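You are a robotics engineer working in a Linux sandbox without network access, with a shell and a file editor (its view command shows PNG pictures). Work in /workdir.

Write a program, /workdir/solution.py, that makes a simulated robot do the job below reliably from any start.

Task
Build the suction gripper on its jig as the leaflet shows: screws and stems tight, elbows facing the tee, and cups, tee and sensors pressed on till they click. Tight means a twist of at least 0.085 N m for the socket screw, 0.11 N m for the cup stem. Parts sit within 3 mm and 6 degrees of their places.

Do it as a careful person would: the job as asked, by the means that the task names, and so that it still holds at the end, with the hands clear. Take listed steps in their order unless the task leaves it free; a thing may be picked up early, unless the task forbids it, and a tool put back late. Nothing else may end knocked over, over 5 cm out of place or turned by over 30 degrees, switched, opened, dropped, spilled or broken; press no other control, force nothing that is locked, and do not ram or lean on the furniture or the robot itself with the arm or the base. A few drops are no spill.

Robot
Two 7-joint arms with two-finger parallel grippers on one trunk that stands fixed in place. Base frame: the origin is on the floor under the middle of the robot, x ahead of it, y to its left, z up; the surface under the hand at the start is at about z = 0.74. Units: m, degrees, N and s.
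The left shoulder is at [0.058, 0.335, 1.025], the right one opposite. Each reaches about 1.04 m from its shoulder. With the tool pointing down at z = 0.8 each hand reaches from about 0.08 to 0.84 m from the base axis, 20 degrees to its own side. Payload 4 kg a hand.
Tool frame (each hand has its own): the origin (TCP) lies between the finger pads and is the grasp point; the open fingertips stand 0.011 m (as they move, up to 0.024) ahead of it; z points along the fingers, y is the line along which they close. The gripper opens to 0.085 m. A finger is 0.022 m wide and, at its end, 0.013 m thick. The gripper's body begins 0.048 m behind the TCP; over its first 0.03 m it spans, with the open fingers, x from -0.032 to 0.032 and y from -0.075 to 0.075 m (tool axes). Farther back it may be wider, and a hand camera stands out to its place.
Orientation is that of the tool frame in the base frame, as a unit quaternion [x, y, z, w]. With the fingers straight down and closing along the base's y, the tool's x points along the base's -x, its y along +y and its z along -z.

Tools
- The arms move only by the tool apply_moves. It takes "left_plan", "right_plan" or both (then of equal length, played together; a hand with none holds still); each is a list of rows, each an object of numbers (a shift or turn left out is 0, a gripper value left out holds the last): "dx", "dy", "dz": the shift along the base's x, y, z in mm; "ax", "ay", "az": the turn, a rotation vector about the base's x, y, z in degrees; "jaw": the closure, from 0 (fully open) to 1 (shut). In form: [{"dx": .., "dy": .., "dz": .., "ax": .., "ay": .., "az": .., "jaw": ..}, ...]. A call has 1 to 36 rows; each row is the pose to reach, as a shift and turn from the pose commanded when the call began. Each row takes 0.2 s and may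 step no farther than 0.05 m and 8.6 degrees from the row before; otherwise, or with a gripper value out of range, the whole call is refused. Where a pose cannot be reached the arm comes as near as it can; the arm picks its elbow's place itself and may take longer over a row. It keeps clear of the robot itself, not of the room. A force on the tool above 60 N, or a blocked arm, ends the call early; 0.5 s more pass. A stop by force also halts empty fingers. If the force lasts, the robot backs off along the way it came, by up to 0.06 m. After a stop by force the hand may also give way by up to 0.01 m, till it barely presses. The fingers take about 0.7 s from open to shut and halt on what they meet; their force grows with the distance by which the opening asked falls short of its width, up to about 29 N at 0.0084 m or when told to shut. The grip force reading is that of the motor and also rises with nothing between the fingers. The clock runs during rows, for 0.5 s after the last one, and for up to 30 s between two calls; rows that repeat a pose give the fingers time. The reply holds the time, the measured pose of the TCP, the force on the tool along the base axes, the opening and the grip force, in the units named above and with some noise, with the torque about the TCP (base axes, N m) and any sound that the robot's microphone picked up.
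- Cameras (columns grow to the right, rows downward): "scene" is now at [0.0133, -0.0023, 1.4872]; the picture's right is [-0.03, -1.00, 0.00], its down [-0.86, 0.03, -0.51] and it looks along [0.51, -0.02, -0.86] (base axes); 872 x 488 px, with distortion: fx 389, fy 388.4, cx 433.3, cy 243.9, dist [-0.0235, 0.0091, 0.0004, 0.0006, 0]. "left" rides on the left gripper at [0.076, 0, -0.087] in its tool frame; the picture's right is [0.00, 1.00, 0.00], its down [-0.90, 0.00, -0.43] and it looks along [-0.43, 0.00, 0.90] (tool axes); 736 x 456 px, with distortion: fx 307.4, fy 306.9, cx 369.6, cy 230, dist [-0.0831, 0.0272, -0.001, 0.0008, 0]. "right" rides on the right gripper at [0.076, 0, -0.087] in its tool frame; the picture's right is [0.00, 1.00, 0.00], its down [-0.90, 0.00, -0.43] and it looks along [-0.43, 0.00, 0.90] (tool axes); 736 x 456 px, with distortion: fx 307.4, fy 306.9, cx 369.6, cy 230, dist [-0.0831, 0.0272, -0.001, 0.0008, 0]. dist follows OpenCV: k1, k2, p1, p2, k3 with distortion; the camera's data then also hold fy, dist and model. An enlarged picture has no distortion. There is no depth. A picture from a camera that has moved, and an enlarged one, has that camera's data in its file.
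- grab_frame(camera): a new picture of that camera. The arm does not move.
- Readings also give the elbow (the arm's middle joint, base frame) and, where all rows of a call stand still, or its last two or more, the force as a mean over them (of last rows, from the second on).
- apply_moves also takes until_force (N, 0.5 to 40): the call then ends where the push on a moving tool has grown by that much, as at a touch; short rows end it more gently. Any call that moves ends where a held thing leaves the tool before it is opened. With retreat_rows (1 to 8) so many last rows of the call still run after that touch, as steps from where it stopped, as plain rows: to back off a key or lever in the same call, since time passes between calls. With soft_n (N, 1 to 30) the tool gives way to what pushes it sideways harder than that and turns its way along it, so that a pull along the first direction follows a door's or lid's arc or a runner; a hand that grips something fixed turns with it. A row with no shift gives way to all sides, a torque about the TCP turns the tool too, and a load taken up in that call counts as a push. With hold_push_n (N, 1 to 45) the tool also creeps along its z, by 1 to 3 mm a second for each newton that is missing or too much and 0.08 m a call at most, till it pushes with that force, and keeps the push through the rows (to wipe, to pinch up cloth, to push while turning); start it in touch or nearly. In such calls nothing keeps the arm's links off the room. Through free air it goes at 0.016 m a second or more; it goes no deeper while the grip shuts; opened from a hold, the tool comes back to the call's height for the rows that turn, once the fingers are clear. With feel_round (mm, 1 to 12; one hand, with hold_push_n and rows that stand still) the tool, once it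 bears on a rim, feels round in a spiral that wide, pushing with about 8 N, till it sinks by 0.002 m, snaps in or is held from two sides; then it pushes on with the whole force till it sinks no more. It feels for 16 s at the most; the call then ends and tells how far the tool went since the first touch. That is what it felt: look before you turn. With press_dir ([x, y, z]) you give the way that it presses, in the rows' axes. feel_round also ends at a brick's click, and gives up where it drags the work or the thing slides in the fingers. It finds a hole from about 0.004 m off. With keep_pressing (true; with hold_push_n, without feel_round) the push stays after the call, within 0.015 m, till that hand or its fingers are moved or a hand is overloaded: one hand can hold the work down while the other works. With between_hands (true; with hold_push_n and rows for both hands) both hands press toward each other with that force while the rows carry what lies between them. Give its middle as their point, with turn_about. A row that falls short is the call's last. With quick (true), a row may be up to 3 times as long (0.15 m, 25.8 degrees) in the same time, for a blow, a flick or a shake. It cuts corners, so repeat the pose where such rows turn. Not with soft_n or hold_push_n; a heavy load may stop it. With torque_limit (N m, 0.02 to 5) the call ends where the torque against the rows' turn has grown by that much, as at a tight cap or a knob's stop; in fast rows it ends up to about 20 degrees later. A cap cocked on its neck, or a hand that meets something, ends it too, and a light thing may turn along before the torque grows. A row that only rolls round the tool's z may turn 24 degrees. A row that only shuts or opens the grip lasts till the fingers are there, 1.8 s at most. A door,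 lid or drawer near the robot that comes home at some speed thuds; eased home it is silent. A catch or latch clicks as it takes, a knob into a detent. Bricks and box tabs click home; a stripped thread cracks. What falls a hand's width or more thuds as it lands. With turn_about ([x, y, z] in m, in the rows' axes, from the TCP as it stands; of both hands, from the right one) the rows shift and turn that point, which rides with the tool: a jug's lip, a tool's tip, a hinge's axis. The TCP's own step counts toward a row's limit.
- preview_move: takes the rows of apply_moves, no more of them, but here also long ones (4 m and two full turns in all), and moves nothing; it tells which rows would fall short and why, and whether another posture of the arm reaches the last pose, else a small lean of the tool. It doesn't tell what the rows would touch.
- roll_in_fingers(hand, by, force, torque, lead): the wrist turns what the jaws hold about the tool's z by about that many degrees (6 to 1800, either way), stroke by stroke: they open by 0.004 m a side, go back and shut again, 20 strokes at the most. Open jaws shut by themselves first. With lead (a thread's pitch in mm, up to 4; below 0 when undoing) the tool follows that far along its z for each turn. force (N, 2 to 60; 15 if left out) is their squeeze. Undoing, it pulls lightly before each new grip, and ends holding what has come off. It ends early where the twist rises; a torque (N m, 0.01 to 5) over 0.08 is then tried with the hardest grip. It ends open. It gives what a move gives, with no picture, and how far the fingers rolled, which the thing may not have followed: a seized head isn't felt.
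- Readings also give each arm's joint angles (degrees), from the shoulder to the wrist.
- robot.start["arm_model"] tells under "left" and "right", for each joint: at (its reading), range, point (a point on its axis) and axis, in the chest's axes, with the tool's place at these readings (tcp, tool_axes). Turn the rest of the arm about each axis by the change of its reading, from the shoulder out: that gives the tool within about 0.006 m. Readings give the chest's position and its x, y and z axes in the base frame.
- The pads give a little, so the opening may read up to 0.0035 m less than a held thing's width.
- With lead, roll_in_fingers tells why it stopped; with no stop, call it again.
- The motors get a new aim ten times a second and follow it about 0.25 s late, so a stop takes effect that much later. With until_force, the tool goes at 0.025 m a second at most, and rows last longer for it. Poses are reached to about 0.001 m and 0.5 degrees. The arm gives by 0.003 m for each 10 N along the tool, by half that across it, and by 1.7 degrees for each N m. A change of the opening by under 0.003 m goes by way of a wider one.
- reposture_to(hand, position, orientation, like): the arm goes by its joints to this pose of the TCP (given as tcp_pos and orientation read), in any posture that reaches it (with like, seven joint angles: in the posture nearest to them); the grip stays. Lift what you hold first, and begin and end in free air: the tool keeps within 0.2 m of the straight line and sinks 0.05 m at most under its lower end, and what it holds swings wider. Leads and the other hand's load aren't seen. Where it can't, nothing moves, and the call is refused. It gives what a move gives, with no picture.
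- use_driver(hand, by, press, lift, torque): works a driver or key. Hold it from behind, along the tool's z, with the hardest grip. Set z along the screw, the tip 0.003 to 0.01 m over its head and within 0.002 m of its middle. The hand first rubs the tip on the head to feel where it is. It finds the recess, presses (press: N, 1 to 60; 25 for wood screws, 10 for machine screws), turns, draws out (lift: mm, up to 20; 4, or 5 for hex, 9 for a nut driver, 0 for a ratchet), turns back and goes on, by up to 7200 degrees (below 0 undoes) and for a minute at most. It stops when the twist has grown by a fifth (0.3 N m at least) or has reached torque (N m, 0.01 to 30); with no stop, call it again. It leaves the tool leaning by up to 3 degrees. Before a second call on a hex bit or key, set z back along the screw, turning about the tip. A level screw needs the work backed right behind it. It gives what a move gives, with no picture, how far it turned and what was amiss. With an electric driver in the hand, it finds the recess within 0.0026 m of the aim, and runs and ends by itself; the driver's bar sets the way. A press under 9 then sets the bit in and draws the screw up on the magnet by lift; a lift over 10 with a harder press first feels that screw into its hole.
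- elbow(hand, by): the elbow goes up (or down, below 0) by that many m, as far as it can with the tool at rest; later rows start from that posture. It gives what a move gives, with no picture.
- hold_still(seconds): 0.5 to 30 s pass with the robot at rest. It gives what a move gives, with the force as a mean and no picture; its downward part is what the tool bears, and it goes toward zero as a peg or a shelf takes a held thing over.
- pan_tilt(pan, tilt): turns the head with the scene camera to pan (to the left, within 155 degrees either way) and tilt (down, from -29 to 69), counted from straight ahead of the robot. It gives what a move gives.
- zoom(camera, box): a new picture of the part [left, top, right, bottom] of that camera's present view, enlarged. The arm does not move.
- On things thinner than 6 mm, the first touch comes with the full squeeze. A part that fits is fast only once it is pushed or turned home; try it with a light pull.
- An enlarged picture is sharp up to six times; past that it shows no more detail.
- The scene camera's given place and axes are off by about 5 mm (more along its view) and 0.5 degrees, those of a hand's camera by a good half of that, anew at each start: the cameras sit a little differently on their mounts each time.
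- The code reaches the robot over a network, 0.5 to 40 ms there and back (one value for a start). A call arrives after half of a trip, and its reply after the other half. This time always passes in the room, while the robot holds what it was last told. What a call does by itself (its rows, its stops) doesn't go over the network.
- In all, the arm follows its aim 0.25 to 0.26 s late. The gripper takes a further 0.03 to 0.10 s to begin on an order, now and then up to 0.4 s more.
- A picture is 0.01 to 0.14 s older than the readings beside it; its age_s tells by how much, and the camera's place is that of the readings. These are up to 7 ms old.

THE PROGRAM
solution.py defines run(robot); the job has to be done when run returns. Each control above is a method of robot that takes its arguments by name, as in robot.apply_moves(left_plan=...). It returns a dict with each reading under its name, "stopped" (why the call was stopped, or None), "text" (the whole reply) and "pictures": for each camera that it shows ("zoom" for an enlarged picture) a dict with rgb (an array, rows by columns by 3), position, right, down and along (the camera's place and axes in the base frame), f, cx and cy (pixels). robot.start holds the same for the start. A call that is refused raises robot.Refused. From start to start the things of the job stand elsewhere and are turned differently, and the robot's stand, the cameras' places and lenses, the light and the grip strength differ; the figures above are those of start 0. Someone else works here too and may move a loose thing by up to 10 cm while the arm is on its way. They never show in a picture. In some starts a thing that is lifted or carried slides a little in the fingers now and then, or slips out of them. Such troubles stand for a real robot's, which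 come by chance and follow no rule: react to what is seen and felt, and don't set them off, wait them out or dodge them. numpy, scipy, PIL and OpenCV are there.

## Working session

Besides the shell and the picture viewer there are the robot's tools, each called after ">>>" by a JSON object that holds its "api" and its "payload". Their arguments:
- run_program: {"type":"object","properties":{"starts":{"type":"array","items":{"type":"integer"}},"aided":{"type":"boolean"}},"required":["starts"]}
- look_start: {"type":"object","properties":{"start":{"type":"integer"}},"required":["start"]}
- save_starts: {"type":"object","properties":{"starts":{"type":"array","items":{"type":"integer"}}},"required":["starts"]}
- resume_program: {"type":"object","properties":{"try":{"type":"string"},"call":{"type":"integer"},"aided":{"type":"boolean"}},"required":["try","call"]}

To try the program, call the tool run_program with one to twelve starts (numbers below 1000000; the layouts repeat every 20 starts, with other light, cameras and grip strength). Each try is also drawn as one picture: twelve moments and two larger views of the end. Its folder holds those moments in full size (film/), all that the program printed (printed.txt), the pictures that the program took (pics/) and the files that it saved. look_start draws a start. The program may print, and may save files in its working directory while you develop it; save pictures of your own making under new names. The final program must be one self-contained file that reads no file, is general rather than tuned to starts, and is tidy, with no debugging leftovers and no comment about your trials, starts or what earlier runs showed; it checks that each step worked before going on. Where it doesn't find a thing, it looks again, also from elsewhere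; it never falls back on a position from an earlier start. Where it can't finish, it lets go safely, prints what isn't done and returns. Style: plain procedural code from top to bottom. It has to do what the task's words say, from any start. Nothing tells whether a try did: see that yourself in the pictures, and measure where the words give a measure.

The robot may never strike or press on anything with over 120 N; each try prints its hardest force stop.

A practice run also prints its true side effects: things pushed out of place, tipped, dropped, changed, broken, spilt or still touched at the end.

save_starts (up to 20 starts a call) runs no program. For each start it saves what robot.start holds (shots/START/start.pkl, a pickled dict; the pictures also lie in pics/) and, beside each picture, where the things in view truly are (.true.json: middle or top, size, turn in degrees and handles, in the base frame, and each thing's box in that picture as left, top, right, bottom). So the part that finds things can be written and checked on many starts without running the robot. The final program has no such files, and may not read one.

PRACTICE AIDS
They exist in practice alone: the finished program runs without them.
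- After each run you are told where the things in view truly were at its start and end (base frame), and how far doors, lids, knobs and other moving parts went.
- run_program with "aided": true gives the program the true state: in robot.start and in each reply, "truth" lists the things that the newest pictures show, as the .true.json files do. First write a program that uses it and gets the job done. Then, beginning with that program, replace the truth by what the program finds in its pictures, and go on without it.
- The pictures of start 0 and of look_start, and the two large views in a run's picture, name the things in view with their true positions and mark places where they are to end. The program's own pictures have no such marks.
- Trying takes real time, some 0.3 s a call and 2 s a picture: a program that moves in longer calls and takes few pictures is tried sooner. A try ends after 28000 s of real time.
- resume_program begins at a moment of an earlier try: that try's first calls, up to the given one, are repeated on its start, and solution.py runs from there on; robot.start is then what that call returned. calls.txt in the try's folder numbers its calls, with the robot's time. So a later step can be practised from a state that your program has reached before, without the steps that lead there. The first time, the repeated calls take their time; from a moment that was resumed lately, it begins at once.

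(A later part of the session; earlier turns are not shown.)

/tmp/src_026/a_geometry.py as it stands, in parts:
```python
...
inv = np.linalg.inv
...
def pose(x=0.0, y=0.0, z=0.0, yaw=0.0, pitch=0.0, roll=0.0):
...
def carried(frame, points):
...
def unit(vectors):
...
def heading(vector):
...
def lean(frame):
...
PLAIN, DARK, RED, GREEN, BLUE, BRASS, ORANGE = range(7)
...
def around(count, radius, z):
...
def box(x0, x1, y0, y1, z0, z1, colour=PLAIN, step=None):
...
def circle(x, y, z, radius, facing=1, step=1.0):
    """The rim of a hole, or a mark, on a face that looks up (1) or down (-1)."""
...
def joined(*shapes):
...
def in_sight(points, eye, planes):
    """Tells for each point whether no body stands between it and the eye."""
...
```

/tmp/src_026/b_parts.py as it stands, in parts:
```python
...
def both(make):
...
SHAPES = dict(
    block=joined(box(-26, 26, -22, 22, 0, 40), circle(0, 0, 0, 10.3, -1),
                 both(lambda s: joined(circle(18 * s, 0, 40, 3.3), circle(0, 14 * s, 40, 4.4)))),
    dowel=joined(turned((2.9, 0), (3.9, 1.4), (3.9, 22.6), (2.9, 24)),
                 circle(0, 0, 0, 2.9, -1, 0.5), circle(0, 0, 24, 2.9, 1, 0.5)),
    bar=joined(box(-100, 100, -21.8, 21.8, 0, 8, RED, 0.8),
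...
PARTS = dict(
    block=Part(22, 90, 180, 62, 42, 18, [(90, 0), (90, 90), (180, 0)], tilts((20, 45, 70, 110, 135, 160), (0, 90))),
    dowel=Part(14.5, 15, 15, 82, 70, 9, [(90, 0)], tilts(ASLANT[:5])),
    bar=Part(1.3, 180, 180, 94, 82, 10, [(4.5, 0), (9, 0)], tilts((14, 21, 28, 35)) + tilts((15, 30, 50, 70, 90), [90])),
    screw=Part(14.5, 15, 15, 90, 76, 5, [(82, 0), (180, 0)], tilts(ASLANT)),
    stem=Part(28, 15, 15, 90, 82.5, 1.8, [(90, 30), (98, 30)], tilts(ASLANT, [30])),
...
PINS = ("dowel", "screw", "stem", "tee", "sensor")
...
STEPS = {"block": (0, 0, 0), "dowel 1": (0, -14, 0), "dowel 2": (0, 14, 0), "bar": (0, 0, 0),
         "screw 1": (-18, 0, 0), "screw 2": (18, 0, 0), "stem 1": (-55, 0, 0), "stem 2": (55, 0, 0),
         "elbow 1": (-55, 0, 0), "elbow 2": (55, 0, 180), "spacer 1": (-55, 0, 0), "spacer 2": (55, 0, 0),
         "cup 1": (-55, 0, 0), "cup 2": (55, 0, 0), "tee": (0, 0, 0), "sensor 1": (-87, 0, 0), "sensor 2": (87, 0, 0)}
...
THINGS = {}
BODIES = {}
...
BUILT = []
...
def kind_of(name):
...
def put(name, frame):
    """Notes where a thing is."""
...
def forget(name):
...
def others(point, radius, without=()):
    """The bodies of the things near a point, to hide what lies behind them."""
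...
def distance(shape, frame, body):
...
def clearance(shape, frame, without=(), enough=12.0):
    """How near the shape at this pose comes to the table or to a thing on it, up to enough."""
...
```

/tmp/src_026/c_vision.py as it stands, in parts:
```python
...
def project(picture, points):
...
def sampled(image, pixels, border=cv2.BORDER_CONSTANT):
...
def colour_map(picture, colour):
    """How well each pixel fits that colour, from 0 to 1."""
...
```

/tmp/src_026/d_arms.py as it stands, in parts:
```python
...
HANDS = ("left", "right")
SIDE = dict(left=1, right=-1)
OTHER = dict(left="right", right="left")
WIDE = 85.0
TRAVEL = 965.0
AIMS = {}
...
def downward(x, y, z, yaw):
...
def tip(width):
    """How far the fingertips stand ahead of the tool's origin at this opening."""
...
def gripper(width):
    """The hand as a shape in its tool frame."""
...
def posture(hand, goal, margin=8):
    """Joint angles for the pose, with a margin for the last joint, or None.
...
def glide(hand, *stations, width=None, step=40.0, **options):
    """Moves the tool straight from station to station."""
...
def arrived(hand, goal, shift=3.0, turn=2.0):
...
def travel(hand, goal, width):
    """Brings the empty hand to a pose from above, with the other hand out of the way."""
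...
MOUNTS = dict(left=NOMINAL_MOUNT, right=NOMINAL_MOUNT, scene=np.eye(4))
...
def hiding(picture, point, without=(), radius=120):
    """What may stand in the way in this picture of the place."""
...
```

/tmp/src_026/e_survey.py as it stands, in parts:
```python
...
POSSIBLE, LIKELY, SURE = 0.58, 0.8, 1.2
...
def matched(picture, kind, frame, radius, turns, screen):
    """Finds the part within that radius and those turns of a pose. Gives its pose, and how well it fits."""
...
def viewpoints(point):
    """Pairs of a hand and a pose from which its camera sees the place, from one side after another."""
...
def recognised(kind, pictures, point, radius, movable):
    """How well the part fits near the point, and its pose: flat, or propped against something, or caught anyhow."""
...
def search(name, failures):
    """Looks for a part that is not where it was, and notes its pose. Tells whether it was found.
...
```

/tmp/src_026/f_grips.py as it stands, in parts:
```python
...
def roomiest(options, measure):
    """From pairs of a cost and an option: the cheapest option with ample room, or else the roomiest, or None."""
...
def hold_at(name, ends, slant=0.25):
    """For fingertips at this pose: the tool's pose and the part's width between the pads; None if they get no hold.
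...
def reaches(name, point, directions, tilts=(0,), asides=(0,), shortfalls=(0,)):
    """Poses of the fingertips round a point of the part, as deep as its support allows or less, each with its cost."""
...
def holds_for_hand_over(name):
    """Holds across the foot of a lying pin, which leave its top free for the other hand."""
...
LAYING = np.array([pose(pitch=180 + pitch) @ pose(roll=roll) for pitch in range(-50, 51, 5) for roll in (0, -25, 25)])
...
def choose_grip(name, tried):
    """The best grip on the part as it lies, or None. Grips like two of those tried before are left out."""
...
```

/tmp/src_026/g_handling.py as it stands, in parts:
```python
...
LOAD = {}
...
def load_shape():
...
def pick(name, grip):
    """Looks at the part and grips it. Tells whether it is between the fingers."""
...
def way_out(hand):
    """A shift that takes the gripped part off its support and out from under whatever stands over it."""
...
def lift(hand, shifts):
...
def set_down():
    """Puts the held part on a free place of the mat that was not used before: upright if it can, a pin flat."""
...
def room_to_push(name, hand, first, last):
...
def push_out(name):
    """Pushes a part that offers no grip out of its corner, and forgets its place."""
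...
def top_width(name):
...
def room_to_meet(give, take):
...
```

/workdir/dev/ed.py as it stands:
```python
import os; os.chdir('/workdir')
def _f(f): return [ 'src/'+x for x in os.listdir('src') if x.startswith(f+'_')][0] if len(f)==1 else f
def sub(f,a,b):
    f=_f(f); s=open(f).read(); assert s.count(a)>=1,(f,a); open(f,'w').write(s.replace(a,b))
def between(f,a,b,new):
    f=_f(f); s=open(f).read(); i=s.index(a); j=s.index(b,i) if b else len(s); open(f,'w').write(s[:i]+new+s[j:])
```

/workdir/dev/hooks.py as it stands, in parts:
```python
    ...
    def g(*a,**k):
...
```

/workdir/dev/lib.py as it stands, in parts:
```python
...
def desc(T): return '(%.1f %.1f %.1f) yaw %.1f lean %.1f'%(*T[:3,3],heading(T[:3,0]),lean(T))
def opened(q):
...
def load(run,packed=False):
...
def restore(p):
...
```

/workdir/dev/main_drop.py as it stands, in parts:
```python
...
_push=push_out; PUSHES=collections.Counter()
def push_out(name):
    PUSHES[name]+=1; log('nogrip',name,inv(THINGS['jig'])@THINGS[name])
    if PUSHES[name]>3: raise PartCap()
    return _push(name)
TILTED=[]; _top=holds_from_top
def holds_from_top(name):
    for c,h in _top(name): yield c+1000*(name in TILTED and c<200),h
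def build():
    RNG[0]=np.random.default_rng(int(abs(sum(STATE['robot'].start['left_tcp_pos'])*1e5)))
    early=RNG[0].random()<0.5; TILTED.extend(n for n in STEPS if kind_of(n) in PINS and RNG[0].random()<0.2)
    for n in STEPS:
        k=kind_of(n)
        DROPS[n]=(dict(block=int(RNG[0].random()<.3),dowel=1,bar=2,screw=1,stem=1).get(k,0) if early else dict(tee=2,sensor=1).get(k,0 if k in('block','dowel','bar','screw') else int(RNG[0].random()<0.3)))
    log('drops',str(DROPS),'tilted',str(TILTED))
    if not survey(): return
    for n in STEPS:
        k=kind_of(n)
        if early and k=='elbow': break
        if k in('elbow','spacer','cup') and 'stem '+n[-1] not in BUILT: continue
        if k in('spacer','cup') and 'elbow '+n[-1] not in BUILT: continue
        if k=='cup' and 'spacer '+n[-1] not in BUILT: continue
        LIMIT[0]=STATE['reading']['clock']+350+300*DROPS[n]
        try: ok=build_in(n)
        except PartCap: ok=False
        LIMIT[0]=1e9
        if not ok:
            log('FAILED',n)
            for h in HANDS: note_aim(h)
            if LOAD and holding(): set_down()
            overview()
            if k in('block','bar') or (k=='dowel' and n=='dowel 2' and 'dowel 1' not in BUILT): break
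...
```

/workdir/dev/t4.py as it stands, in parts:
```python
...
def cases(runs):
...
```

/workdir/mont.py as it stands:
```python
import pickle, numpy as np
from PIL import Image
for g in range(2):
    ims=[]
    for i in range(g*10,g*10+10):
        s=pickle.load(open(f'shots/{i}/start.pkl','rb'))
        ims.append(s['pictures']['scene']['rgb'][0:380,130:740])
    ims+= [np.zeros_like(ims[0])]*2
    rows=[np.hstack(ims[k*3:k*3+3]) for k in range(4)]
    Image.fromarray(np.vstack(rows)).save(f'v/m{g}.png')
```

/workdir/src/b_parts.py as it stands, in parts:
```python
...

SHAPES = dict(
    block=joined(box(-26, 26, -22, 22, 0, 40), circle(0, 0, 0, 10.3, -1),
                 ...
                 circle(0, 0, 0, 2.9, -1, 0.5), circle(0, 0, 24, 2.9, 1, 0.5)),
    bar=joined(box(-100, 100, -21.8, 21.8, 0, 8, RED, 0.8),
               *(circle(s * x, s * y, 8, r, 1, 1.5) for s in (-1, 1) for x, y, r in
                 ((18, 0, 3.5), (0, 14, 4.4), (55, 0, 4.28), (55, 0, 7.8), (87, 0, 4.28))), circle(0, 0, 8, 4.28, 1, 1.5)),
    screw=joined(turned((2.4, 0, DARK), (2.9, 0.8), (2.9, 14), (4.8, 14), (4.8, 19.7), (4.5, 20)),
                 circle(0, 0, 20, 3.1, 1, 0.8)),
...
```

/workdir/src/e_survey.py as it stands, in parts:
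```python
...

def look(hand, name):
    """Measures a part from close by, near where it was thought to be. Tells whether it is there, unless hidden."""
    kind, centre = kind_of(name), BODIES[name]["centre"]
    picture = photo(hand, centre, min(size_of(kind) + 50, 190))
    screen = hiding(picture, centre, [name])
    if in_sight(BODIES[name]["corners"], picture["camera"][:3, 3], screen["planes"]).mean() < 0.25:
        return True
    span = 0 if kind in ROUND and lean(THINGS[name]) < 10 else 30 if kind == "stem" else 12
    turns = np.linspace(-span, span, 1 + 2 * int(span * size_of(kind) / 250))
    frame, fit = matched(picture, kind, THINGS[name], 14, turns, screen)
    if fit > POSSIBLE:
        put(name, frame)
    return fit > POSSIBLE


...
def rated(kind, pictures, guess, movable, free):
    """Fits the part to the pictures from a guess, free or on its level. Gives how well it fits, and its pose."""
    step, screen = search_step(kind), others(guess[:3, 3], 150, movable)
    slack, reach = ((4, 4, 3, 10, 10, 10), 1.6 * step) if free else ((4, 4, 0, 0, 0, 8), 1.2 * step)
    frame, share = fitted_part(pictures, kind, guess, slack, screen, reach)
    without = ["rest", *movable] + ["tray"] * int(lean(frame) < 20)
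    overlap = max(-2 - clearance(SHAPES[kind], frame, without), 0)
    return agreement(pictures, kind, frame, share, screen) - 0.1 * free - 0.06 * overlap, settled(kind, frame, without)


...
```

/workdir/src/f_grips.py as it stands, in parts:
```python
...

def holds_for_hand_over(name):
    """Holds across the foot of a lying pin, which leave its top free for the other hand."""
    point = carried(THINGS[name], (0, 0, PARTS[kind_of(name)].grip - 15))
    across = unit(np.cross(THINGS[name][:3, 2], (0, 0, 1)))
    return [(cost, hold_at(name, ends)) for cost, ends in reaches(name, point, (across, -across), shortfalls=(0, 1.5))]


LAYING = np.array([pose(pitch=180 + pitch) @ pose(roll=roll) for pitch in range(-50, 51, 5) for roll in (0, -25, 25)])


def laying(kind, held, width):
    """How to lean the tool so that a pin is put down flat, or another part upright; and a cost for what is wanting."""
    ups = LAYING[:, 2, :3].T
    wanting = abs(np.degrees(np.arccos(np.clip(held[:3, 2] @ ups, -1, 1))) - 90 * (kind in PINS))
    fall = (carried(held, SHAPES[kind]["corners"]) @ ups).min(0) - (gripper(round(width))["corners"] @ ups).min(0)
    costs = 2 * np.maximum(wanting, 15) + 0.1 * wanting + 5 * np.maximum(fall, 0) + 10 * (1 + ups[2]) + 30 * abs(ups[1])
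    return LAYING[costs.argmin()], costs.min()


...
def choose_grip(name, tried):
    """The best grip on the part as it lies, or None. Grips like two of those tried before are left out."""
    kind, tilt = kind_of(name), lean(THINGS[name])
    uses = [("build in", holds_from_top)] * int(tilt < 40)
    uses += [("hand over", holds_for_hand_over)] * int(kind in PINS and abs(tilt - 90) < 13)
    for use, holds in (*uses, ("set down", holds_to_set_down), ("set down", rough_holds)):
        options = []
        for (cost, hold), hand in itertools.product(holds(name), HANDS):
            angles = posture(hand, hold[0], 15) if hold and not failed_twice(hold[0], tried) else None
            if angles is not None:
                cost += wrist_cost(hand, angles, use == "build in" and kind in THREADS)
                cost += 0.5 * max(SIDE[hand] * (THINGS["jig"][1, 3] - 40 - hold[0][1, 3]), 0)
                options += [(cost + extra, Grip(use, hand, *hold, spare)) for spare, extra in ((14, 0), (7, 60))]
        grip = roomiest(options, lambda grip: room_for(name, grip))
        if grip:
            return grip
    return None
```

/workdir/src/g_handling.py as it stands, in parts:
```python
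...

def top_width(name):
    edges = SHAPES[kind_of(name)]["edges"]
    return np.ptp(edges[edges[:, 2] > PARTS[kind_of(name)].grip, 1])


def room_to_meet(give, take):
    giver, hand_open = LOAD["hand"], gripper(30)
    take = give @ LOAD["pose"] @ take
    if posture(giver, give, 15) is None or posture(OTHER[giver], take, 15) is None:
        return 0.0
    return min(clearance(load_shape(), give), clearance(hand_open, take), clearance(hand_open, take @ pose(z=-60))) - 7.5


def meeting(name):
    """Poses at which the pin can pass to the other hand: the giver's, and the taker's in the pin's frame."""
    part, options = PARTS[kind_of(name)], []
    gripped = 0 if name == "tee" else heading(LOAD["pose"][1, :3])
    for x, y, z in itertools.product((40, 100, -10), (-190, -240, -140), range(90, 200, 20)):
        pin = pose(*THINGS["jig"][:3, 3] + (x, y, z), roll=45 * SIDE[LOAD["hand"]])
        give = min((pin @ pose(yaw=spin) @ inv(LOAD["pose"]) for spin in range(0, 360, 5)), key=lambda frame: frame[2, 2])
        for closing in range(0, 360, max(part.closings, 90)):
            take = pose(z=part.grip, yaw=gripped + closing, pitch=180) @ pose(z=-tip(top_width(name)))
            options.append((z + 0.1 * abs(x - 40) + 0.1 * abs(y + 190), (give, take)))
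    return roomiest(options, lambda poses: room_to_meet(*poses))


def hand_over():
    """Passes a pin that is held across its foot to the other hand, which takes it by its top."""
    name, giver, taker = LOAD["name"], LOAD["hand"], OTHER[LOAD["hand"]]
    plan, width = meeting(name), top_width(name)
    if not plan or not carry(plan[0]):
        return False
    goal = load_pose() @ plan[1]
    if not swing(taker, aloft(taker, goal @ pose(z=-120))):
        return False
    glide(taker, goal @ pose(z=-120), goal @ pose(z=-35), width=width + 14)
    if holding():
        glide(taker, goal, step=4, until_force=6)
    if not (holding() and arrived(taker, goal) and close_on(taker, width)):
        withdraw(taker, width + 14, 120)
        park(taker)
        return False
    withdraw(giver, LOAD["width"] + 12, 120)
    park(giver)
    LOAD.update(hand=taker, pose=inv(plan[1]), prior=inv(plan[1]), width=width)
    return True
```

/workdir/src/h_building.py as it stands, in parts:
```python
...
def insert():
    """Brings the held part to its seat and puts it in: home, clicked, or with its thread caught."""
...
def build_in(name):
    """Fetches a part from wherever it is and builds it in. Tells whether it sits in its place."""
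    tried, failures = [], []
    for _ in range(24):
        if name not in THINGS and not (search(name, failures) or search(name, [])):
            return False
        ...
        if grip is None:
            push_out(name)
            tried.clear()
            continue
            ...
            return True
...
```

View /workdir/v.png

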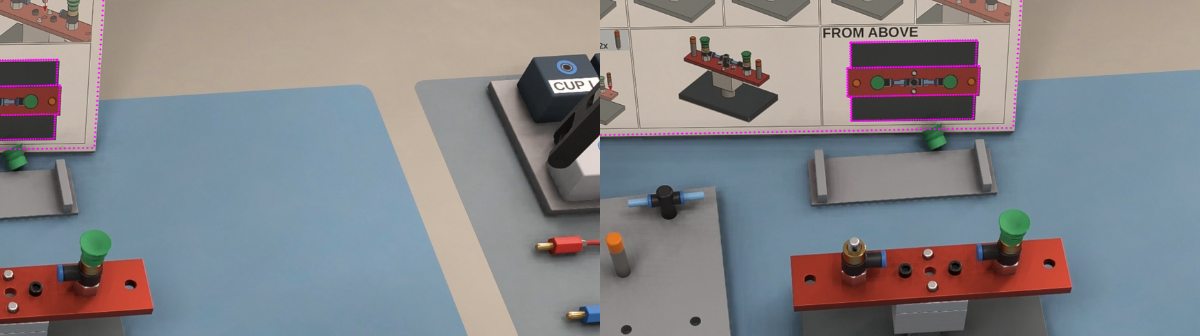

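```bash
cd /workdir && python3 - <<'E'
exec(open('dev/ed.py').read())
between('e','def viewpoints(point):','def agreement','''def viewpoints(point):
    """Pairs of a hand and a pose from which its camera sees the place, from one side after another."""
    near = "left" if point[1] > THINGS["jig"][1, 3] - 60 else "right"
    for hand, yaw in itertools.product((near, OTHER[near]), (0, 90, 180, 45, 135, -90, -135)):
        goal = downward(*point[:2], TRAVEL - 25, yaw * SIDE[hand]) @ pose(x=55)
        eye = carried(goal, MOUNTS[hand][:3, 3])
        if (posture(hand, goal) is not None and clearance(gripper(WIDE), goal) > 10
                and in_sight(point + [(0, 0, 0), (0, 0, 10)], eye, others(point, 150)["planes"]).any()):
            yield hand, goal


''')
E
sed -n '/def viewpoints/,/def agreement/p' src/e_survey.py | tail -6; cat dev/t25.py; grep -h "nogrip" runs/026_start*/out.txt /dev/null | cut -c1-100; for a in "42 540 735" "45 940 1040"; do set -- $a; echo "== $a"; dev/rl.sh 026_start$1 $2 $3 18; done
```

```text
        if (posture(hand, goal) is not None and clearance(gripper(WIDE), goal) > 10
                and in_sight(point + [(0, 0, 0), (0, 0, 10)], eye, others(point, 150)["planes"]).any()):
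            yield hand, goal


def agreement(pictures, kind, frame, share, screen):
# replay no-grip moments: t25.py run:time:name
import sys; sys.path.insert(0,'/workdir/dev')
from lib import *
import re
ims=[]
for a in sys.argv[1:]:
    run,t,name=a.split(':'); name=name.replace('_',' '); P=load(run,True); p=[p for p in P if p['reading']['clock']<=float(t)+.1][-1]; restore(p)
    l=[l for l in open('/workdir/runs/'+run+'/out.txt') if 'nogrip' in l and abs(float(l[:6])-float(t))<.2][0]
    x,y,z,yaw,ln=map(float,re.search(r'\((\S+) (\S+) (\S+) y(\S+) l(\S+)\)',l).groups())
    put(name,THINGS['jig']@pose(x,y,z,yaw,ln)); t0=time.time(); g=choose_grip(name,[])
    print(a,g and (g.use,g.hand,desc(g.pose),g.width,g.spare),'%.0fs'%(time.time()-t0),[(o,round(float(distance(SHAPES[kind_of(name)],THINGS[name],BODIES[o])),1)) for o in BODIES if o!=name and distance(SHAPES[kind_of(name)],THINGS[name],BODIES[o])<25])
    if not g:
        t0=time.time(); options = [(cost - 0.1 * SIDE[hand] * stroke[0][1, 3], (hand, *stroke)) for cost, stroke in pushes(name) for hand in HANDS]
        b=roomiest(options, lambda option: room_to_push(name, *option)); print('  push',b and (b[0],desc(b[1]),desc(b[2])),'%.0fs'%(time.time()-t0))
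    ims.append(overlay(opened(p),SHAPES[kind_of(name)],THINGS[name],crop=1.5 if name=='bar' else 2.5,size=500))
cv2.imwrite('/workdir/v.png',np.hstack(ims)[...,::-1])
 512.8  nogrip bar (-22.2 -73.6 9.7 y-0.7 l25.4)
 584.6  nogrip bar (6.0 -82.3 0.0 y-0.8 l0.0)
 639.5  nogrip bar (-21.6 -81.8 -0.0 y-0.2 l0.0)
 693.1  nogrip bar (-48.2 -83.6 -0.0 y0.6 l0.0)
 151.4  nogrip dowel 1 (102.7 -2.2 3.7 y-2.8 l90.1)
 864.0  nogrip screw 2 (225.3 -13.2 15.0 y47.2 l80.0)
 911.6  nogrip screw 2 (225.4 -13.2 16.8 y53.6 l82.0)
 959.2  nogrip screw 2 (226.3 -13.1 14.3 y54.8 l78.4)
1006.8  nogrip screw 2 (225.5 -12.9 16.8 y53.9 l82.0)
1166.3  nogrip tee (133.8 -33.3 7.0 y-106.9 l90.0)
1217.7  nogrip tee (133.5 -33.9 7.0 y-107.0 l90.0)
1269.1  nogrip tee (133.6 -32.0 7.0 y-107.1 l90.0)
 625.5  nogrip dowel 2 (58.9 -116.9 6.4 y-174.5 l87.2)
2100.6  nogrip stem 1 (-51.7 -77.6 11.1 y-87.2 l98.0)
2228.6  nogrip stem 1 (-52.0 -77.5 11.2 y-87.7 l97.6)
2358.8  nogrip stem 1 (-51.3 -77.5 11.1 y-87.8 l98.0)
2486.8  nogrip stem 1 (-51.4 -78.0 11.1 y-87.4 l98.0)
== 42 540 735
 562 push_out = None
 574 spots [pic49] [492, 15, 746] [417, -24, 828] [504, -102, 746]
 584 examine = [1 (493 6 740 y90)] TRUE [-0, 0, -0] y-90 t0 21s
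 584 choose ...
 584 nogrip bar (6 -82 0 y-0)
 584 > push_out #262 bar
 624 push_out = None
 628 spots [pic52] [487, -29, 762] [511, 85, 746] [538, -134, 746] [406, 25, 828]
 639 examine = [1 (493 -20 740 y90)] TRUE [1, 0, 0] y-89 t0 33s
 639 choose ...
 639 nogrip bar (-21 -81 -0 y-0)
 639 > push_out #280 bar
 657 push_out = None
 664 spots [pic55] [487, -66, 762] [433, 15, 828] [511, 48, 746] [568, -150, 746]
 693 examine = [1 (495 -47 740 y91)] TRUE [-0, 0, 0] y-89 t0 29s
 693 choose ...
 693 nogrip bar (-48 -83 -0 y0)
 693 FAILED bar
== 45 940 1040
 948 spots [pic68] [457, 237, 760] [454, 84, 762]
 959 examine = [1 (473 225 754 y144 l78)] TRUE [-0, -0, 1] y-128 t80 3s
 959 choose ...
 959 nogrip screw 2 (226 -13 14 y54 l78)
 959 > push_out #404 screw 2
 959 push_out = None 31s
 996 spots [pic71] [457, 237, 760] [454, 84, 762] [511, 102, 746]
1006 examine = [1 (473 225 756 y143 l82)] TRUE [-0, 0, -0] y-128 t80 2s
1006 choose ...
1006 nogrip screw 2 (225 -12 16 y53 l82)
1006 FAILED screw 2
1036 > build_in #424 stem 1
1036 choose ...
```

```bash
cd /workdir && OMP_NUM_THREADS=1 python3 dev/t25.py 026_start42:584.6:bar 026_start45:911.6:screw_2 026_start47:1166.3:tee 026_start50:2228.6:stem_1
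```

```text
026_start42:584.6:bar None 6s [('jig', -0.7), ('rest', -4.0)]
  push ('left', '(493.1 132.6 765.6) yaw -150.0 lean 180.0', '(493.1 94.6 765.6) yaw -150.0 lean 180.0') 1s
026_start45:911.6:screw_2 None 30s [('tray', 0.1), ('stem 1', -1.1), ('stem 2', 13.6)]
  push None 48s
026_start47:1166.3:tee None 57s [('jig', 14.7), ('tray', -2.4)]
  push None 23s
026_start50:2228.6:stem_1 ('set down', 'right', '(461.2 -6.3 764.6) yaw -60.0 lean 135.0', np.float64(39.84172111860869), 7) 55s [('jig', 16.8), ('rest', 6.9), ('cup 2', -5.8)]
```

View /workdir/v.png

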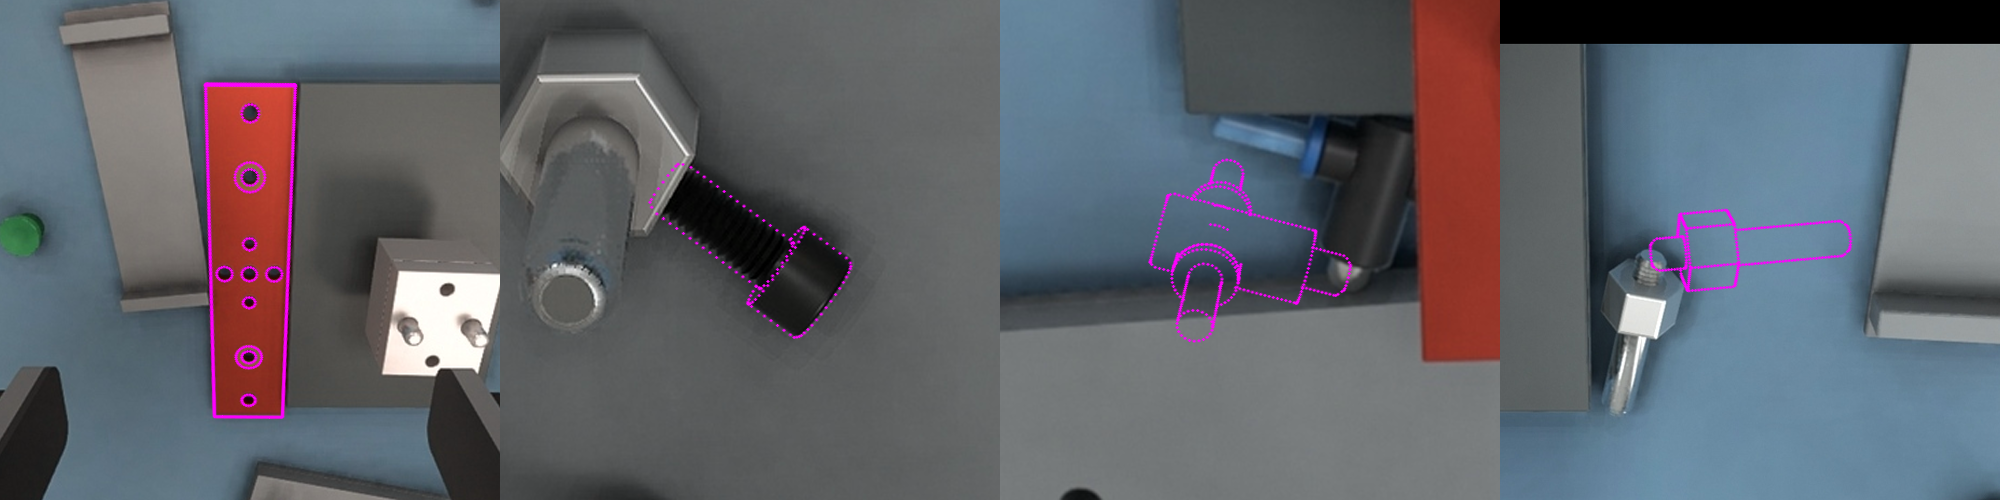

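```bash
cd /workdir && cat > /tmp/a.py <<'E'
import sys; sys.path.insert(0,'/workdir/dev')
from lib import *
P=load('026_start50',True); i=[i for i,p in enumerate(P) if p['reading']['clock']<=2228.7][-1]; restore(P[i])
pics=[opened(P[i-1]),opened(P[i])]; print([p['tag'] for p in pics])
f,T=recognised('stem',pics,pics[1]['point'],28,[]); put('stem 1',T); print(f,desc(T),BODIES['stem 1']['centre'])
name='stem 1'
print([(o,round(float(distance(SHAPES[kind_of(name)],THINGS[name],BODIES[o])),1)) for o in BODIES if o!=name and distance(SHAPES[kind_of(name)],THINGS[name],BODIES[o])<45])
print([(t['name'],np.array(t['centre'])*1000) for t in P[i]['truth'] if 'cup' in t['name']],BODIES['cup 2']['centre'])
forget('cup 2'); t0=time.time(); g=choose_grip(name,[]); print(g and (g.use,g.hand,desc(g.pose),g.width,g.spare),time.time()-t0)
E
OMP_NUM_THREADS=1 python3 /tmp/a.py; for a in "43 2520 2700" "47 2020 2180"; do set -- $a; echo "== $a"; dev/sl.sh 026_start$1 $2 $3 'fit [sm]|find_loose|spots|> examine|sight_a|measure_load' | sed -E 's/\.[0-9]\b//g; s/choose_grip (\w+ [12]) .*\] = /choose /' | cut -c1-170 | head -32; done
```

```text
['examine', 'examine']
1.131626520462352 (436.7 -0.9 751.2) yaw 2.4 lean 97.6 [432.06 -25.29 747.91]
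[('jig', 3.9), ('rest', 29.3), ('cup 1', 38.6), ('cup 2', 0.1), ('block', 42.8), ('bar', 36.1)]
[('cup stem', array([373., 329., 772.])), ('cup stem', array([431., -26., 748.])), ('suction cup', array([448.,  75., 749.])), ('suction cup', array([ 385., -171.,  749.]))] [451.97  -4.79 748.9 ]
('set down', 'right', '(440.3 -26.9 763.8) yaw -10.7 lean 165.0', np.float64(50.363613707986445), 14) 3.6088545322418213
== 43 2520 2700
2595 < examine = [1.32 (595 353 755 y-88 l29)] TRUE [2, -1, -4] y-75 t24 20s
2595 < examine = [1.32 (595 353 755 y-88 l29)] TRUE [2, -1, -4] y-75 t24 41s
2595 < search = True 41s
2595 < choose_grip sensor 2 = [build in left (596 325 806 y-11 l151) 11.90 14]
2637 < look left sensor 2 = True (592 350 755 y-74 l29) TRUE [1, 1, -4] y-75 t24
2641 < pick sensor 2 [build in left 11.90 14] = False
2641 < choose_grip sensor 2 = [build in left (595 322 807 y2 l151) 11.90 14] 4s
2656 < look left sensor 2 = True (590 349 755 y-64 l29) TRUE [2, 1, -4] y-75 t24
2659 < pick sensor 2 [build in left 11.90 14] = False
2659 < choose_grip sensor 2 = [build in left (599 323 806 y9 l151) 11.90 14]
2670 < look left sensor 2 = True (587 348 755 y-55 l29) TRUE [3, 1, -4] y-75 t24
2678 < pick sensor 2 [build in left 11.90 14] = True
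2678 < way_out left = [[0, 0, 4] [8, -22, 55]]
2683 > insert #865
2689 < carry (510 142 896 y-90 l171) = True
2697 ! #869 left (508 144 888 y-89 l171) F [-0, -0, 0] op 12.60 force
2697 < push_down 13 5 = None foot (508 138 831 y-164 l2)
Traceback (most recent call last):
 File "solution.py", line 2136, in run
 try: _run(robot)
 ~~~~^^^^^^^
 File "solution.py", line 1990, in run
 build()
 ~~~~~^^
 File "solution.py", line 2124, in build
 try: ok=build_in(n)
 ~~~~~~~~^^^
 File "solution.py", line 2041, in g
 try: r=f(*a,**k)
 ~^^^^^^^^
 File "solution.py", line 1931, in build_in
 elif bring_home(name, grip):
== 47 2020 2180
2036 < examine = [1.22 (478 273 755 y-78 l30)] TRUE [2, -1, -4] y-86 t23 19s
2036 < search = True 19s
2036 < choose_grip sensor 2 = [build in left (482 244 806 y-2 l149) 11.90 14]
2066 < look left sensor 2 = True (475 270 755 y-62 l30) TRUE [2, 1, -4] y-86 t23
2067 < pick sensor 2 [build in left 11.90 14] = False
2067 < choose_grip sensor 2 = [build in left (482 242 806 y13 l149) 11.90 14]
2074 < look left sensor 2 = True (471 268 755 y-48 l30) TRUE [3, 0, -4] y-86 t23
2075 < pick sensor 2 [build in left 11.90 14] = False
2075 < choose_grip sensor 2 = [set down left (474 255 795 y-22 l163) 11.90 14] 11s
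2092 < look left sensor 2 = True (465 265 755 y-41 l30) TRUE [8, 2, -4] y-86 t23
2098 < pick sensor 2 [set down left 11.90 14] = False
2098 > search #915 sensor 2 [[480, 258, 778] [479, 258, 778] [474, 256, 778]]
2153 < examine = [1.01 (484 285 760 y-29 l90)] TRUE [-0, -1, 0] y63 t90 17s
2153 < examine = [1.09 (484 285 759 y-30 l90)] TRUE [-0, -0, 0] y63 t90 34s
2153 < search = True 35s
2153 < choose_grip sensor 2 = [set down right (500 274 779 y-15 l135) 14.70 14] 13s
```

```bash
cd /workdir && python3 - <<'E'
exec(open('dev/ed.py').read())
sub('e','["tray"] * int(lean(frame) < 20)','["tray"] * int(lean(frame) < 32)')
E
for n in 48 47; do t=$(grep -m1 "< hand_over = False" runs/026_start$n/out.txt | cut -c1-6); echo "== $n $t"; dev/sl.sh 026_start$n $(python3 -c "print($t-40)") $t 'fit [sm]|find_loose|spots|> examine|sight_a|measure_load' | cut -c1-200 | tail -9; done; grep -h "left the tool" runs/026_start*/out.txt | cut -c1-150
```

```text
== 48  283.4
 261.2 < choose_grip dowel 2 = [hand over left (331.3 9.6 780.8 y-91.0) 7.80 14]
 270.8 < look left dowel 2 = True (330.4 11.4 759.9 y86.8 l90.0) TRUE [0.6, -0.4, 0.1] y-3.0 t90
 274.9 < pick dowel 2 [hand over left 7.80 14] = True
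 274.9 < way_out left = [[0, 0, 4] [0, 0, 14]]
 276.6 > hand_over #154
 283.4 ! #155 left (377.5 -148.2 851.9 y27.3 l149.8) F [-0.6, -0.3, 0.4] op 0.00 heard: thud the held thing left the tool one
 283.4 < carry (401.0 -225.5 844.3 y90.0 l135.0) = False
 283.4 < hand_over = False
 283.4 > search #155 dowel 2 []
== 47 1831.0
1792.7 < choose_grip sensor 1 = [hand over left (643.5 193.0 766.9 y-136.9) 11.90 14]
1819.9 < look left sensor 1 = True (629.4 179.1 748.3 y-161.1 l90.3) TRUE [1.2, 1.8, -2.1] y136.0 t90
1824.0 < pick sensor 1 [hand over left 11.90 14] = True
1824.0 < way_out left = [[0, 0, 4] [0, 0, 14]]
1825.6 > hand_over #814
1831.0 ! #815 left (606.3 31.0 793.5 y-40.1 l161.2) F [-0.3, -0.7, -0.3] op 0.20 the held thing left the tool one
1831.0 < carry (560.5 -190.5 855.8 y90.0 l134.7) = False
1831.0 < hand_over = False
1831.0 > search #815 sensor 1 []
 119.9    ! #59 right (423.0 -125.4 808.0 y55.8 l179.8) F [-1.2, 0.5, 0.0] op 0.00 stopped in row 10 (right hand): the held thing left the tool one 
 423.0   ! #219 left (463.5 212.6 799.0 y-63.3 l179.8) F [0.3, -0.6, -0.3] op 0.00 stopped in row 1 (left hand): the held thing left the tool one 
 829.0    ! #414 right (389.4 -33.8 866.1 y85.4 l175.9) F [-1.0, 1.2, 0.6] op 0.00 stopped in row 10 (right hand): the held thing left the tool one 
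 420.6   ! #176 left (461.0 -82.4 860.0 y153.0 l179.7) F [1.2, -0.8, 0.2] op 4.00 stopped in row 13 (left hand): the held thing left the tool one 
2509.6   ! #824 left (596.6 333.4 854.1 y4.9 l179.4) F [-0.1, 1.0, 5.8] op 0.30 stopped in row 3 (left hand): the held thing left the tool one 
 274.1   ! #124 left (413.9 31.6 861.0 y150.3 l179.5) F [-0.3, -0.2, 0.8] op 4.10 stopped in row 13 (left hand): the held thing left the tool one 
 836.2    ! #366 left (427.2 259.0 803.2 y46.9 l179.6) F [-0.3, 1.1, 0.3] op 0.00 stopped in row 5 (left hand): the held thing left the tool one 
 824.2   ! #347 right (460.7 -16.5 861.2 y-133.2 l179.6) F [-0.5, 0.4, 0.2] op 2.90 stopped in row 13 (right hand): the held thing left the tool one 
 324.3   ! #155 left (457.0 -18.1 860.3 y148.3 l179.5) F [0.4, 0.6, 0.3] op 4.10 stopped in row 13 (left hand): the held thing left the tool one 
1831.0    ! #815 left (606.3 31.0 793.5 y-40.1 l161.2) F [-0.3, -0.7, -0.3] op 0.20 stopped in row 18 (left hand): the held thing left the tool one 
2014.4   ! #881 left (485.2 251.4 853.8 y-3.6 l179.0) F [-1.3, -0.9, 3.2] op 0.00 stopped in row 3 (left hand): the held thing left the tool one 
 283.4    ! #155 left (377.5 -148.2 851.9 y27.3 l149.8) F [-0.6, -0.3, 0.4] op 0.00 heard: thud stopped in row 24 (left hand): the held thing left the
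1728.9   ! #597 left (360.8 -30.6 860.2 y138.1 l179.8) F [-0.6, 0.7, 0.1] op 4.50 stopped in row 13 (left hand): the held thing left the tool one 
2059.8    ! #694 left (345.7 178.2 817.9 y57.4 l179.8) F [-0.2, -0.5, 1.0] op 0.00 stopped in row 6 (left hand): the held thing left the tool one 
 419.9   ! #187 left (461.3 -31.7 861.3 y-40.1 l179.7) F [1.8, 0.7, 1.8] op 3.50 stopped in row 6 (left hand): the held thing left the tool one 
2642.3   ! #832 left (476.6 214.8 851.6 y7.6 l179.4) F [1.0, -0.3, 0.5] op 0.10 stopped in row 3 (left hand): the held thing left the tool one 
 271.0   ! #120 left (410.3 -19.2 861.1 y54.4 l179.6) F [-0.9, -0.8, 0.5] op 4.00 stopped in row 14 (left hand): the held thing left the tool one 
 439.4   ! #217 left (411.0 14.6 860.7 y147.0 l179.5) F [-0.2, 0.2, -0.5] op 3.10 stopped in row 13 (left hand): the held thing left the tool one 
2377.9   ! #786 left (473.2 113.6 798.9 y-100.4 l150.1) F [0.6, -0.5, 1.4] op 0.30 stopped in row 2 (left hand): the held thing left the tool one 
```

```bash
cd /workdir && cat dev/ed.py && python3 - <<'E'
exec(open('dev/ed.py').read())
between('b','    bar=joined(box(-100','    screw=joined(','''    bar=joined(box(-100, 100, -21.8, 21.8, 0, 8, RED, 0.8), both(lambda s: circle(55 * s, 0, 8, 7.8, 1, 1.5)),
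               *(circle(x, y, z, radius, facing, 1.5) for x, y, radius in BAR_HOLES for z, facing in ((8, 1), (0, -1)))),
''')
sub('b','SHAPES = dict(','''BAR_HOLES = [(0, 0, 4.28)] + [(s * x, s * y, radius) for s in (-1, 1) for x, y, radius in
                              ((18, 0, 3.5), (0, 14, 4.4), (55, 0, 4.28), (87, 0, 4.28))]

SHAPES = dict(''')
sub('e','''def look(hand, name):''','''def faced(picture, frame):
    """The bar's pose, turned over if need be: only its top has brass rings round the holes for the stems."""
    top_shows = (picture["camera"][:3, 3] - frame[:3, 3]) @ frame[:3, 2] > 0
    rings = carried(frame, [around(16, 6, 8 * top_shows) + (x, 0, 0) for x in (-55, 55)])
    contrary = sampled(colour_map(picture, RED if top_shows else BRASS), project(picture, rings))
    return frame @ pose(z=8, roll=180) if contrary.mean(1).max() > 0.65 else frame


def look(hand, name):''')
sub('e','''    if fit > POSSIBLE:
        put(name, frame)''','''    if fit > POSSIBLE:
        put(name, faced(picture, frame) if name == "bar" else frame)''')
between('f','def holds_for_hand_over','LAYING = ','''def holds_for_hand_over(name):
    """Holds across the foot of a lying pin, or across an end of the bar, which leave room for the other hand."""
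    frame = THINGS[name]
    points = [(-50, 0, 4), (50, 0, 4)] if name == "bar" else [(0, 0, PARTS[kind_of(name)].grip - 15)]
    across = frame[:3, 1] if name == "bar" else unit(np.cross(frame[:3, 2], (0, 0, 1)))
    return [(cost, hold_at(name, ends)) for point in carried(frame, points)
            for cost, ends in reaches(name, point, (across, -across), shortfalls=(0, 1.5))]


''')
sub('f','''    """How to lean the tool so that a pin is put down flat, or another part upright; and a cost for what is wanting."""
    ups = LAYING[:, 2, :3].T
    wanting = abs(np.degrees(np.arccos(np.clip(held[:3, 2] @ ups, -1, 1))) - 90 * (kind in PINS))
''','''    """How to lean the tool to put a pin or the bar down flat, or another part upright; and a cost for what is amiss."""
    ups = LAYING[:, 2, :3].T
    tilts = np.degrees(np.arccos(np.clip(held[:3, 2] @ ups, -1, 1)))
    wanting = abs(tilts - 90) if kind in PINS else np.minimum(tilts, 180 - tilts) if kind == "bar" else tilts
''')
sub('f','''* int(kind in PINS and abs(tilt - 90) < 13)''','''* int(abs(tilt - 90) < 13 if kind in PINS else kind == "bar" and tilt > 155)''')
between('g','def push_out(name):','def top_width','''def push_out(name):
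    """Pushes a part that offers no grip out of its corner, and forgets its place. Tells whether there was a way."""
    options = [(cost - 0.1 * SIDE[hand] * stroke[0][1, 3], (hand, *stroke))
               for cost, stroke in pushes(name) for hand in HANDS]
    best = roomiest(options, lambda option: room_to_push(name, *option))
    if not best or not travel(best[0], best[1] @ pose(z=-70), 0):
        return False
    hand, first, last = best
    forget(name)
    glide(hand, first, step=5, until_force=6)
    if arrived(hand, first):
        glide(hand, last, step=3, until_force=8)
    glide(hand, AIMS[hand][0] @ pose(z=-70))
    return True


def clear_away(name):
    """Takes the nearest other part from beside one that offers no grip. Tells whether there was one to take."""
    loose = [other for other in STEPS if other in THINGS and other not in (name, *BUILT)]
    for gap, other in sorted((distance(SHAPES[kind_of(name)], THINGS[name], BODIES[other]), other) for other in loose):
        grip = choose_grip(other, []) if gap < 25 else None
        if grip:
            if pick(other, grip):
                lift(grip.hand, way_out(grip.hand))
                set_down()
            return True
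    return False


''')
between('g','def room_to_meet','def hand_over','''def room_to_meet(give, take):
    giver, hand_open = LOAD["hand"], gripper(round(top_width(LOAD["name"])) + 18)
    take = give @ LOAD["pose"] @ take
    if posture(giver, give, 15) is None or posture(OTHER[giver], take, 15) is None:
        return 0.0
    return min(clearance(load_shape(), give), clearance(hand_open, take), clearance(hand_open, take @ pose(z=-60))) - 7.5


def meeting(name):
    """Poses at which the part can pass to the other hand: the giver's, and the taker's in the part's frame.

    The hands meet in a V at a pin, and face to face at the bar.
    """
    part, options = PARTS[kind_of(name)], []
    gripped = 0 if part.closings == 180 else heading(LOAD["pose"][1, :3])
    slant, step, count = (90, 90, 4) if name == "bar" else (45, 5, 1)
    for x, y, z in itertools.product((40, 100, -10), (-190, -240, -140), range(90, 200, 20)):
        place = pose(*THINGS["jig"][:3, 3] + (x, y, z), roll=slant * SIDE[LOAD["hand"]])
        gives = [place @ pose(yaw=spin) @ inv(LOAD["pose"]) for spin in range(0, 360, step)]
        for give, closing in itertools.product(sorted(gives, key=lambda frame: frame[2, 2])[:count],
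                                               range(0, 360, max(part.closings, 90))):
            take = pose(z=part.grip, yaw=gripped + closing, pitch=180) @ pose(z=-tip(top_width(name)))
            options.append((z + 0.1 * abs(x - 40) + 0.1 * abs(y + 190), (give, take)))
    return roomiest(options, lambda poses: room_to_meet(*poses))


''')
sub('g','''"""Passes a pin that is held across its foot to the other hand, which takes it by its top."""''','''"""Passes the held part to the other hand, which takes it from its top."""''')
sub('h','''            push_out(name)
            tried.clear()''','''            if not (push_out(name) or clear_away(name)):
                forget(name)
            tried.clear()''')
E
cat > dev/t32.py <<'E'
# faced() on all bar looks
import sys; sys.path.insert(0,'/workdir/dev')
from lib import *
import re,os
for run in sorted(glob.glob('/workdir/runs/02[2-9]*')):
    if not os.path.exists(run+'/pics.pkl'): continue
    L=open(run+'/out.txt').read().splitlines(); cases=[]
    for a,b in zip(L,L[1:]):
        m=re.search(r'fit matched pic(\d+)',a); 
        if m and ' bar = True' in b: cases.append((int(m[1]),b.split('TRUE')[-1].split()[-1] if 'TRUE' in b else '?'))
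    if not cases: continue
    P=load(run,True); out=[]
    for i,t in cases:
        if i>=len(P): continue
        p=opened(P[i]); restore(p); T=THINGS['bar']; c=BODIES['bar']['centre']
        F,fit=matched(p,'bar',T,14,np.linspace(-12,12,19),hiding(p,c,['bar']))
        rings = carried(F, [around(16, 6, 8) + (x, 0, 0) for x in (-55, 55)])
        out.append('%s R%.2f B%.2f%s'%(t,*(sampled(colour_map(p,k),project(p,rings)).mean(1).max() for k in (RED,BRASS)),' FLIP' if lean(faced(p,F))>90 else ''))
    print(run[-11:],' | '.join(out),flush=True)
E
OMP_NUM_THREADS=1 timeout 560 python3 dev/t32.py
```

```text
import os; os.chdir('/workdir')
def _f(f): return [ 'src/'+x for x in os.listdir('src') if x.startswith(f+'_')][0] if len(f)==1 else f
def sub(f,a,b):
    f=_f(f); s=open(f).read(); assert s.count(a)>=1,(f,a); open(f,'w').write(s.replace(a,b))
def between(f,a,b,new):
    f=_f(f); s=open(f).read(); i=s.index(a); j=s.index(b,i) if b else len(s); open(f,'w').write(s[:i]+new+s[j:])
022_start10 t0 R0.00 B1.00
022_start11 t0 R0.12 B1.00
022_start12 t0 R0.00 B1.00
022_start13 t0 R0.00 B1.00
022_start14 t0 R0.00 B1.00
022_start15 t0 R0.00 B1.00
/022_start4 t0 R0.00 B1.00
/022_start5 t0 R0.00 B1.00
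/022_start6 t0 R0.00 B1.00
/022_start7 t0 R0.00 B1.00 | t24 R0.51 B0.72
/022_start8 t0 R0.00 B1.00
/022_start9 t0 R0.00 B1.00
023_start16 t0 R0.00 B1.00 | t0 R0.00 B1.00 | t1 R0.00 B1.00
023_start17 t0 R0.00 B1.00 | t0 R0.00 B1.00 | t4 R0.59 B1.00 | t4 R0.39 B1.00 | t5 R0.72 B0.42 FLIP | t5 R0.75 B0.50 FLIP | t19 R0.65 B0.56 | t19 R0.69 B0.65 FLIP | t0 R1.00 B0.37 FLIP | t0 R1.00 B0.41 FLIP | t0 R0.56 B0.34 | t0 R1.00 B0.37 FLIP
023_start18 t0 R0.00 B1.00
023_start19 t0 R0.00 B1.00
023_start20 t0 R0.00 B1.00 | t0 R0.00 B1.00 | t0 R0.00 B1.00 | t0 R0.00 B1.00 | t0 R0.00 B1.00 | t0 R0.00 B1.00 | t0 R0.01 B1.00 | t0 R0.01 B1.00 | t0 R0.00 B1.00
023_start21 t0 R0.00 B1.00
023_start22 t0 R0.02 B1.00
023_start24 t0 R0.00 B1.00
023_start25 t0 R0.00 B1.00 | t11 R0.00 B1.00 | t11 R0.00 B1.00
023_start26 t0 R0.00 B1.00
023_start27 t0 R0.00 B1.00 | t0 R0.00 B1.00 | t0 R0.00 B1.00 | t0 R0.00 B1.00 | t0 R0.00 B1.00 | t0 R0.01 B1.00 | t0 R0.00 B1.00 | t0 R0.00 B1.00 | t0 R0.00 B1.00 | t0 R0.00 B1.00 | t0 R0.00 B1.00 | t4 R0.66 B0.80 FLIP | t0 R0.44 B0.86
025_start28 t0 R0.00 B1.00
025_start29 t0 R0.00 B1.00
025_start30 t0 R0.00 B1.00 | t0 R0.00 B1.00 | t28 R0.00 B1.00 | t27 R0.00 B1.00
025_start31 t0 R0.00 B1.00
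025_start32 t0 R0.01 B1.00 | t0 R0.00 B1.00 | t0 R0.00 B1.00 | t0 R0.00 B1.00 | t0 R0.00 B1.00 | t5 R0.00 B1.00 | t4 R0.14 B1.00
025_start33 t0 R0.00 B1.00
025_start34 t0 R0.00 B1.00
025_start35 t0 R0.00 B1.00
025_start36 t0 R0.00 B1.00 | t30 R0.00 B1.00
025_start37 t0 R0.00 B1.00 | t0 R0.00 B1.00 | t18 R0.00 B1.00 | t0 R0.28 B1.00 | t0 R0.00 B1.00 | t0 R0.00 B1.00 | t0 R0.21 B1.00 | t21 R0.00 B1.00 | t21 R0.00 B1.00 | t22 R0.32 B1.00 | t22 R0.62 B0.69 | t22 R0.86 B0.38 FLIP | t22 R0.48 B0.62 | t22 R0.15 B1.00 | t4 R0.81 B0.66 FLIP | t4 R0.69 B0.50 FLIP | t4 R0.18 B1.00 | t4 R0.04 B1.00 | t4 R0.07 B1.00
025_start39 t0 R0.00 B1.00
026_start40 t0 R0.00 B1.00 | t180 R1.00 B0.08 FLIP | ? R1.00 B0.10 FLIP | t173 R1.00 B0.10 FLIP | t173 R1.00 B0.08 FLIP
026_start41 t0 R0.00 B1.00
026_start42 t0 R0.00 B1.00 | t0 R0.13 B0.98
026_start43 t0 R0.00 B1.00
026_start44 t0 R0.00 B1.00
026_start45 t0 R0.00 B1.00 | t0 R0.00 B1.00 | t21 R0.00 B1.00 | t0 R0.00 B1.00
026_start46 t0 R0.00 B1.00 | t0 R0.00 B1.00 | t180 R1.00 B0.13 FLIP | t180 R1.00 B0.09 FLIP
026_start47 t0 R0.00 B1.00
026_start48 t0 R0.00 B1.00 | t0 R0.00 B1.00 | t0 R0.00 B1.00
026_start49 t0 R0.00 B1.00
026_start50 t0 R0.00 B1.00 | t0 R0.11 B1.00 | t0 R0.00 B1.00 | t0 R0.00 B1.00
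026_start51 t0 R0.00 B1.00
```

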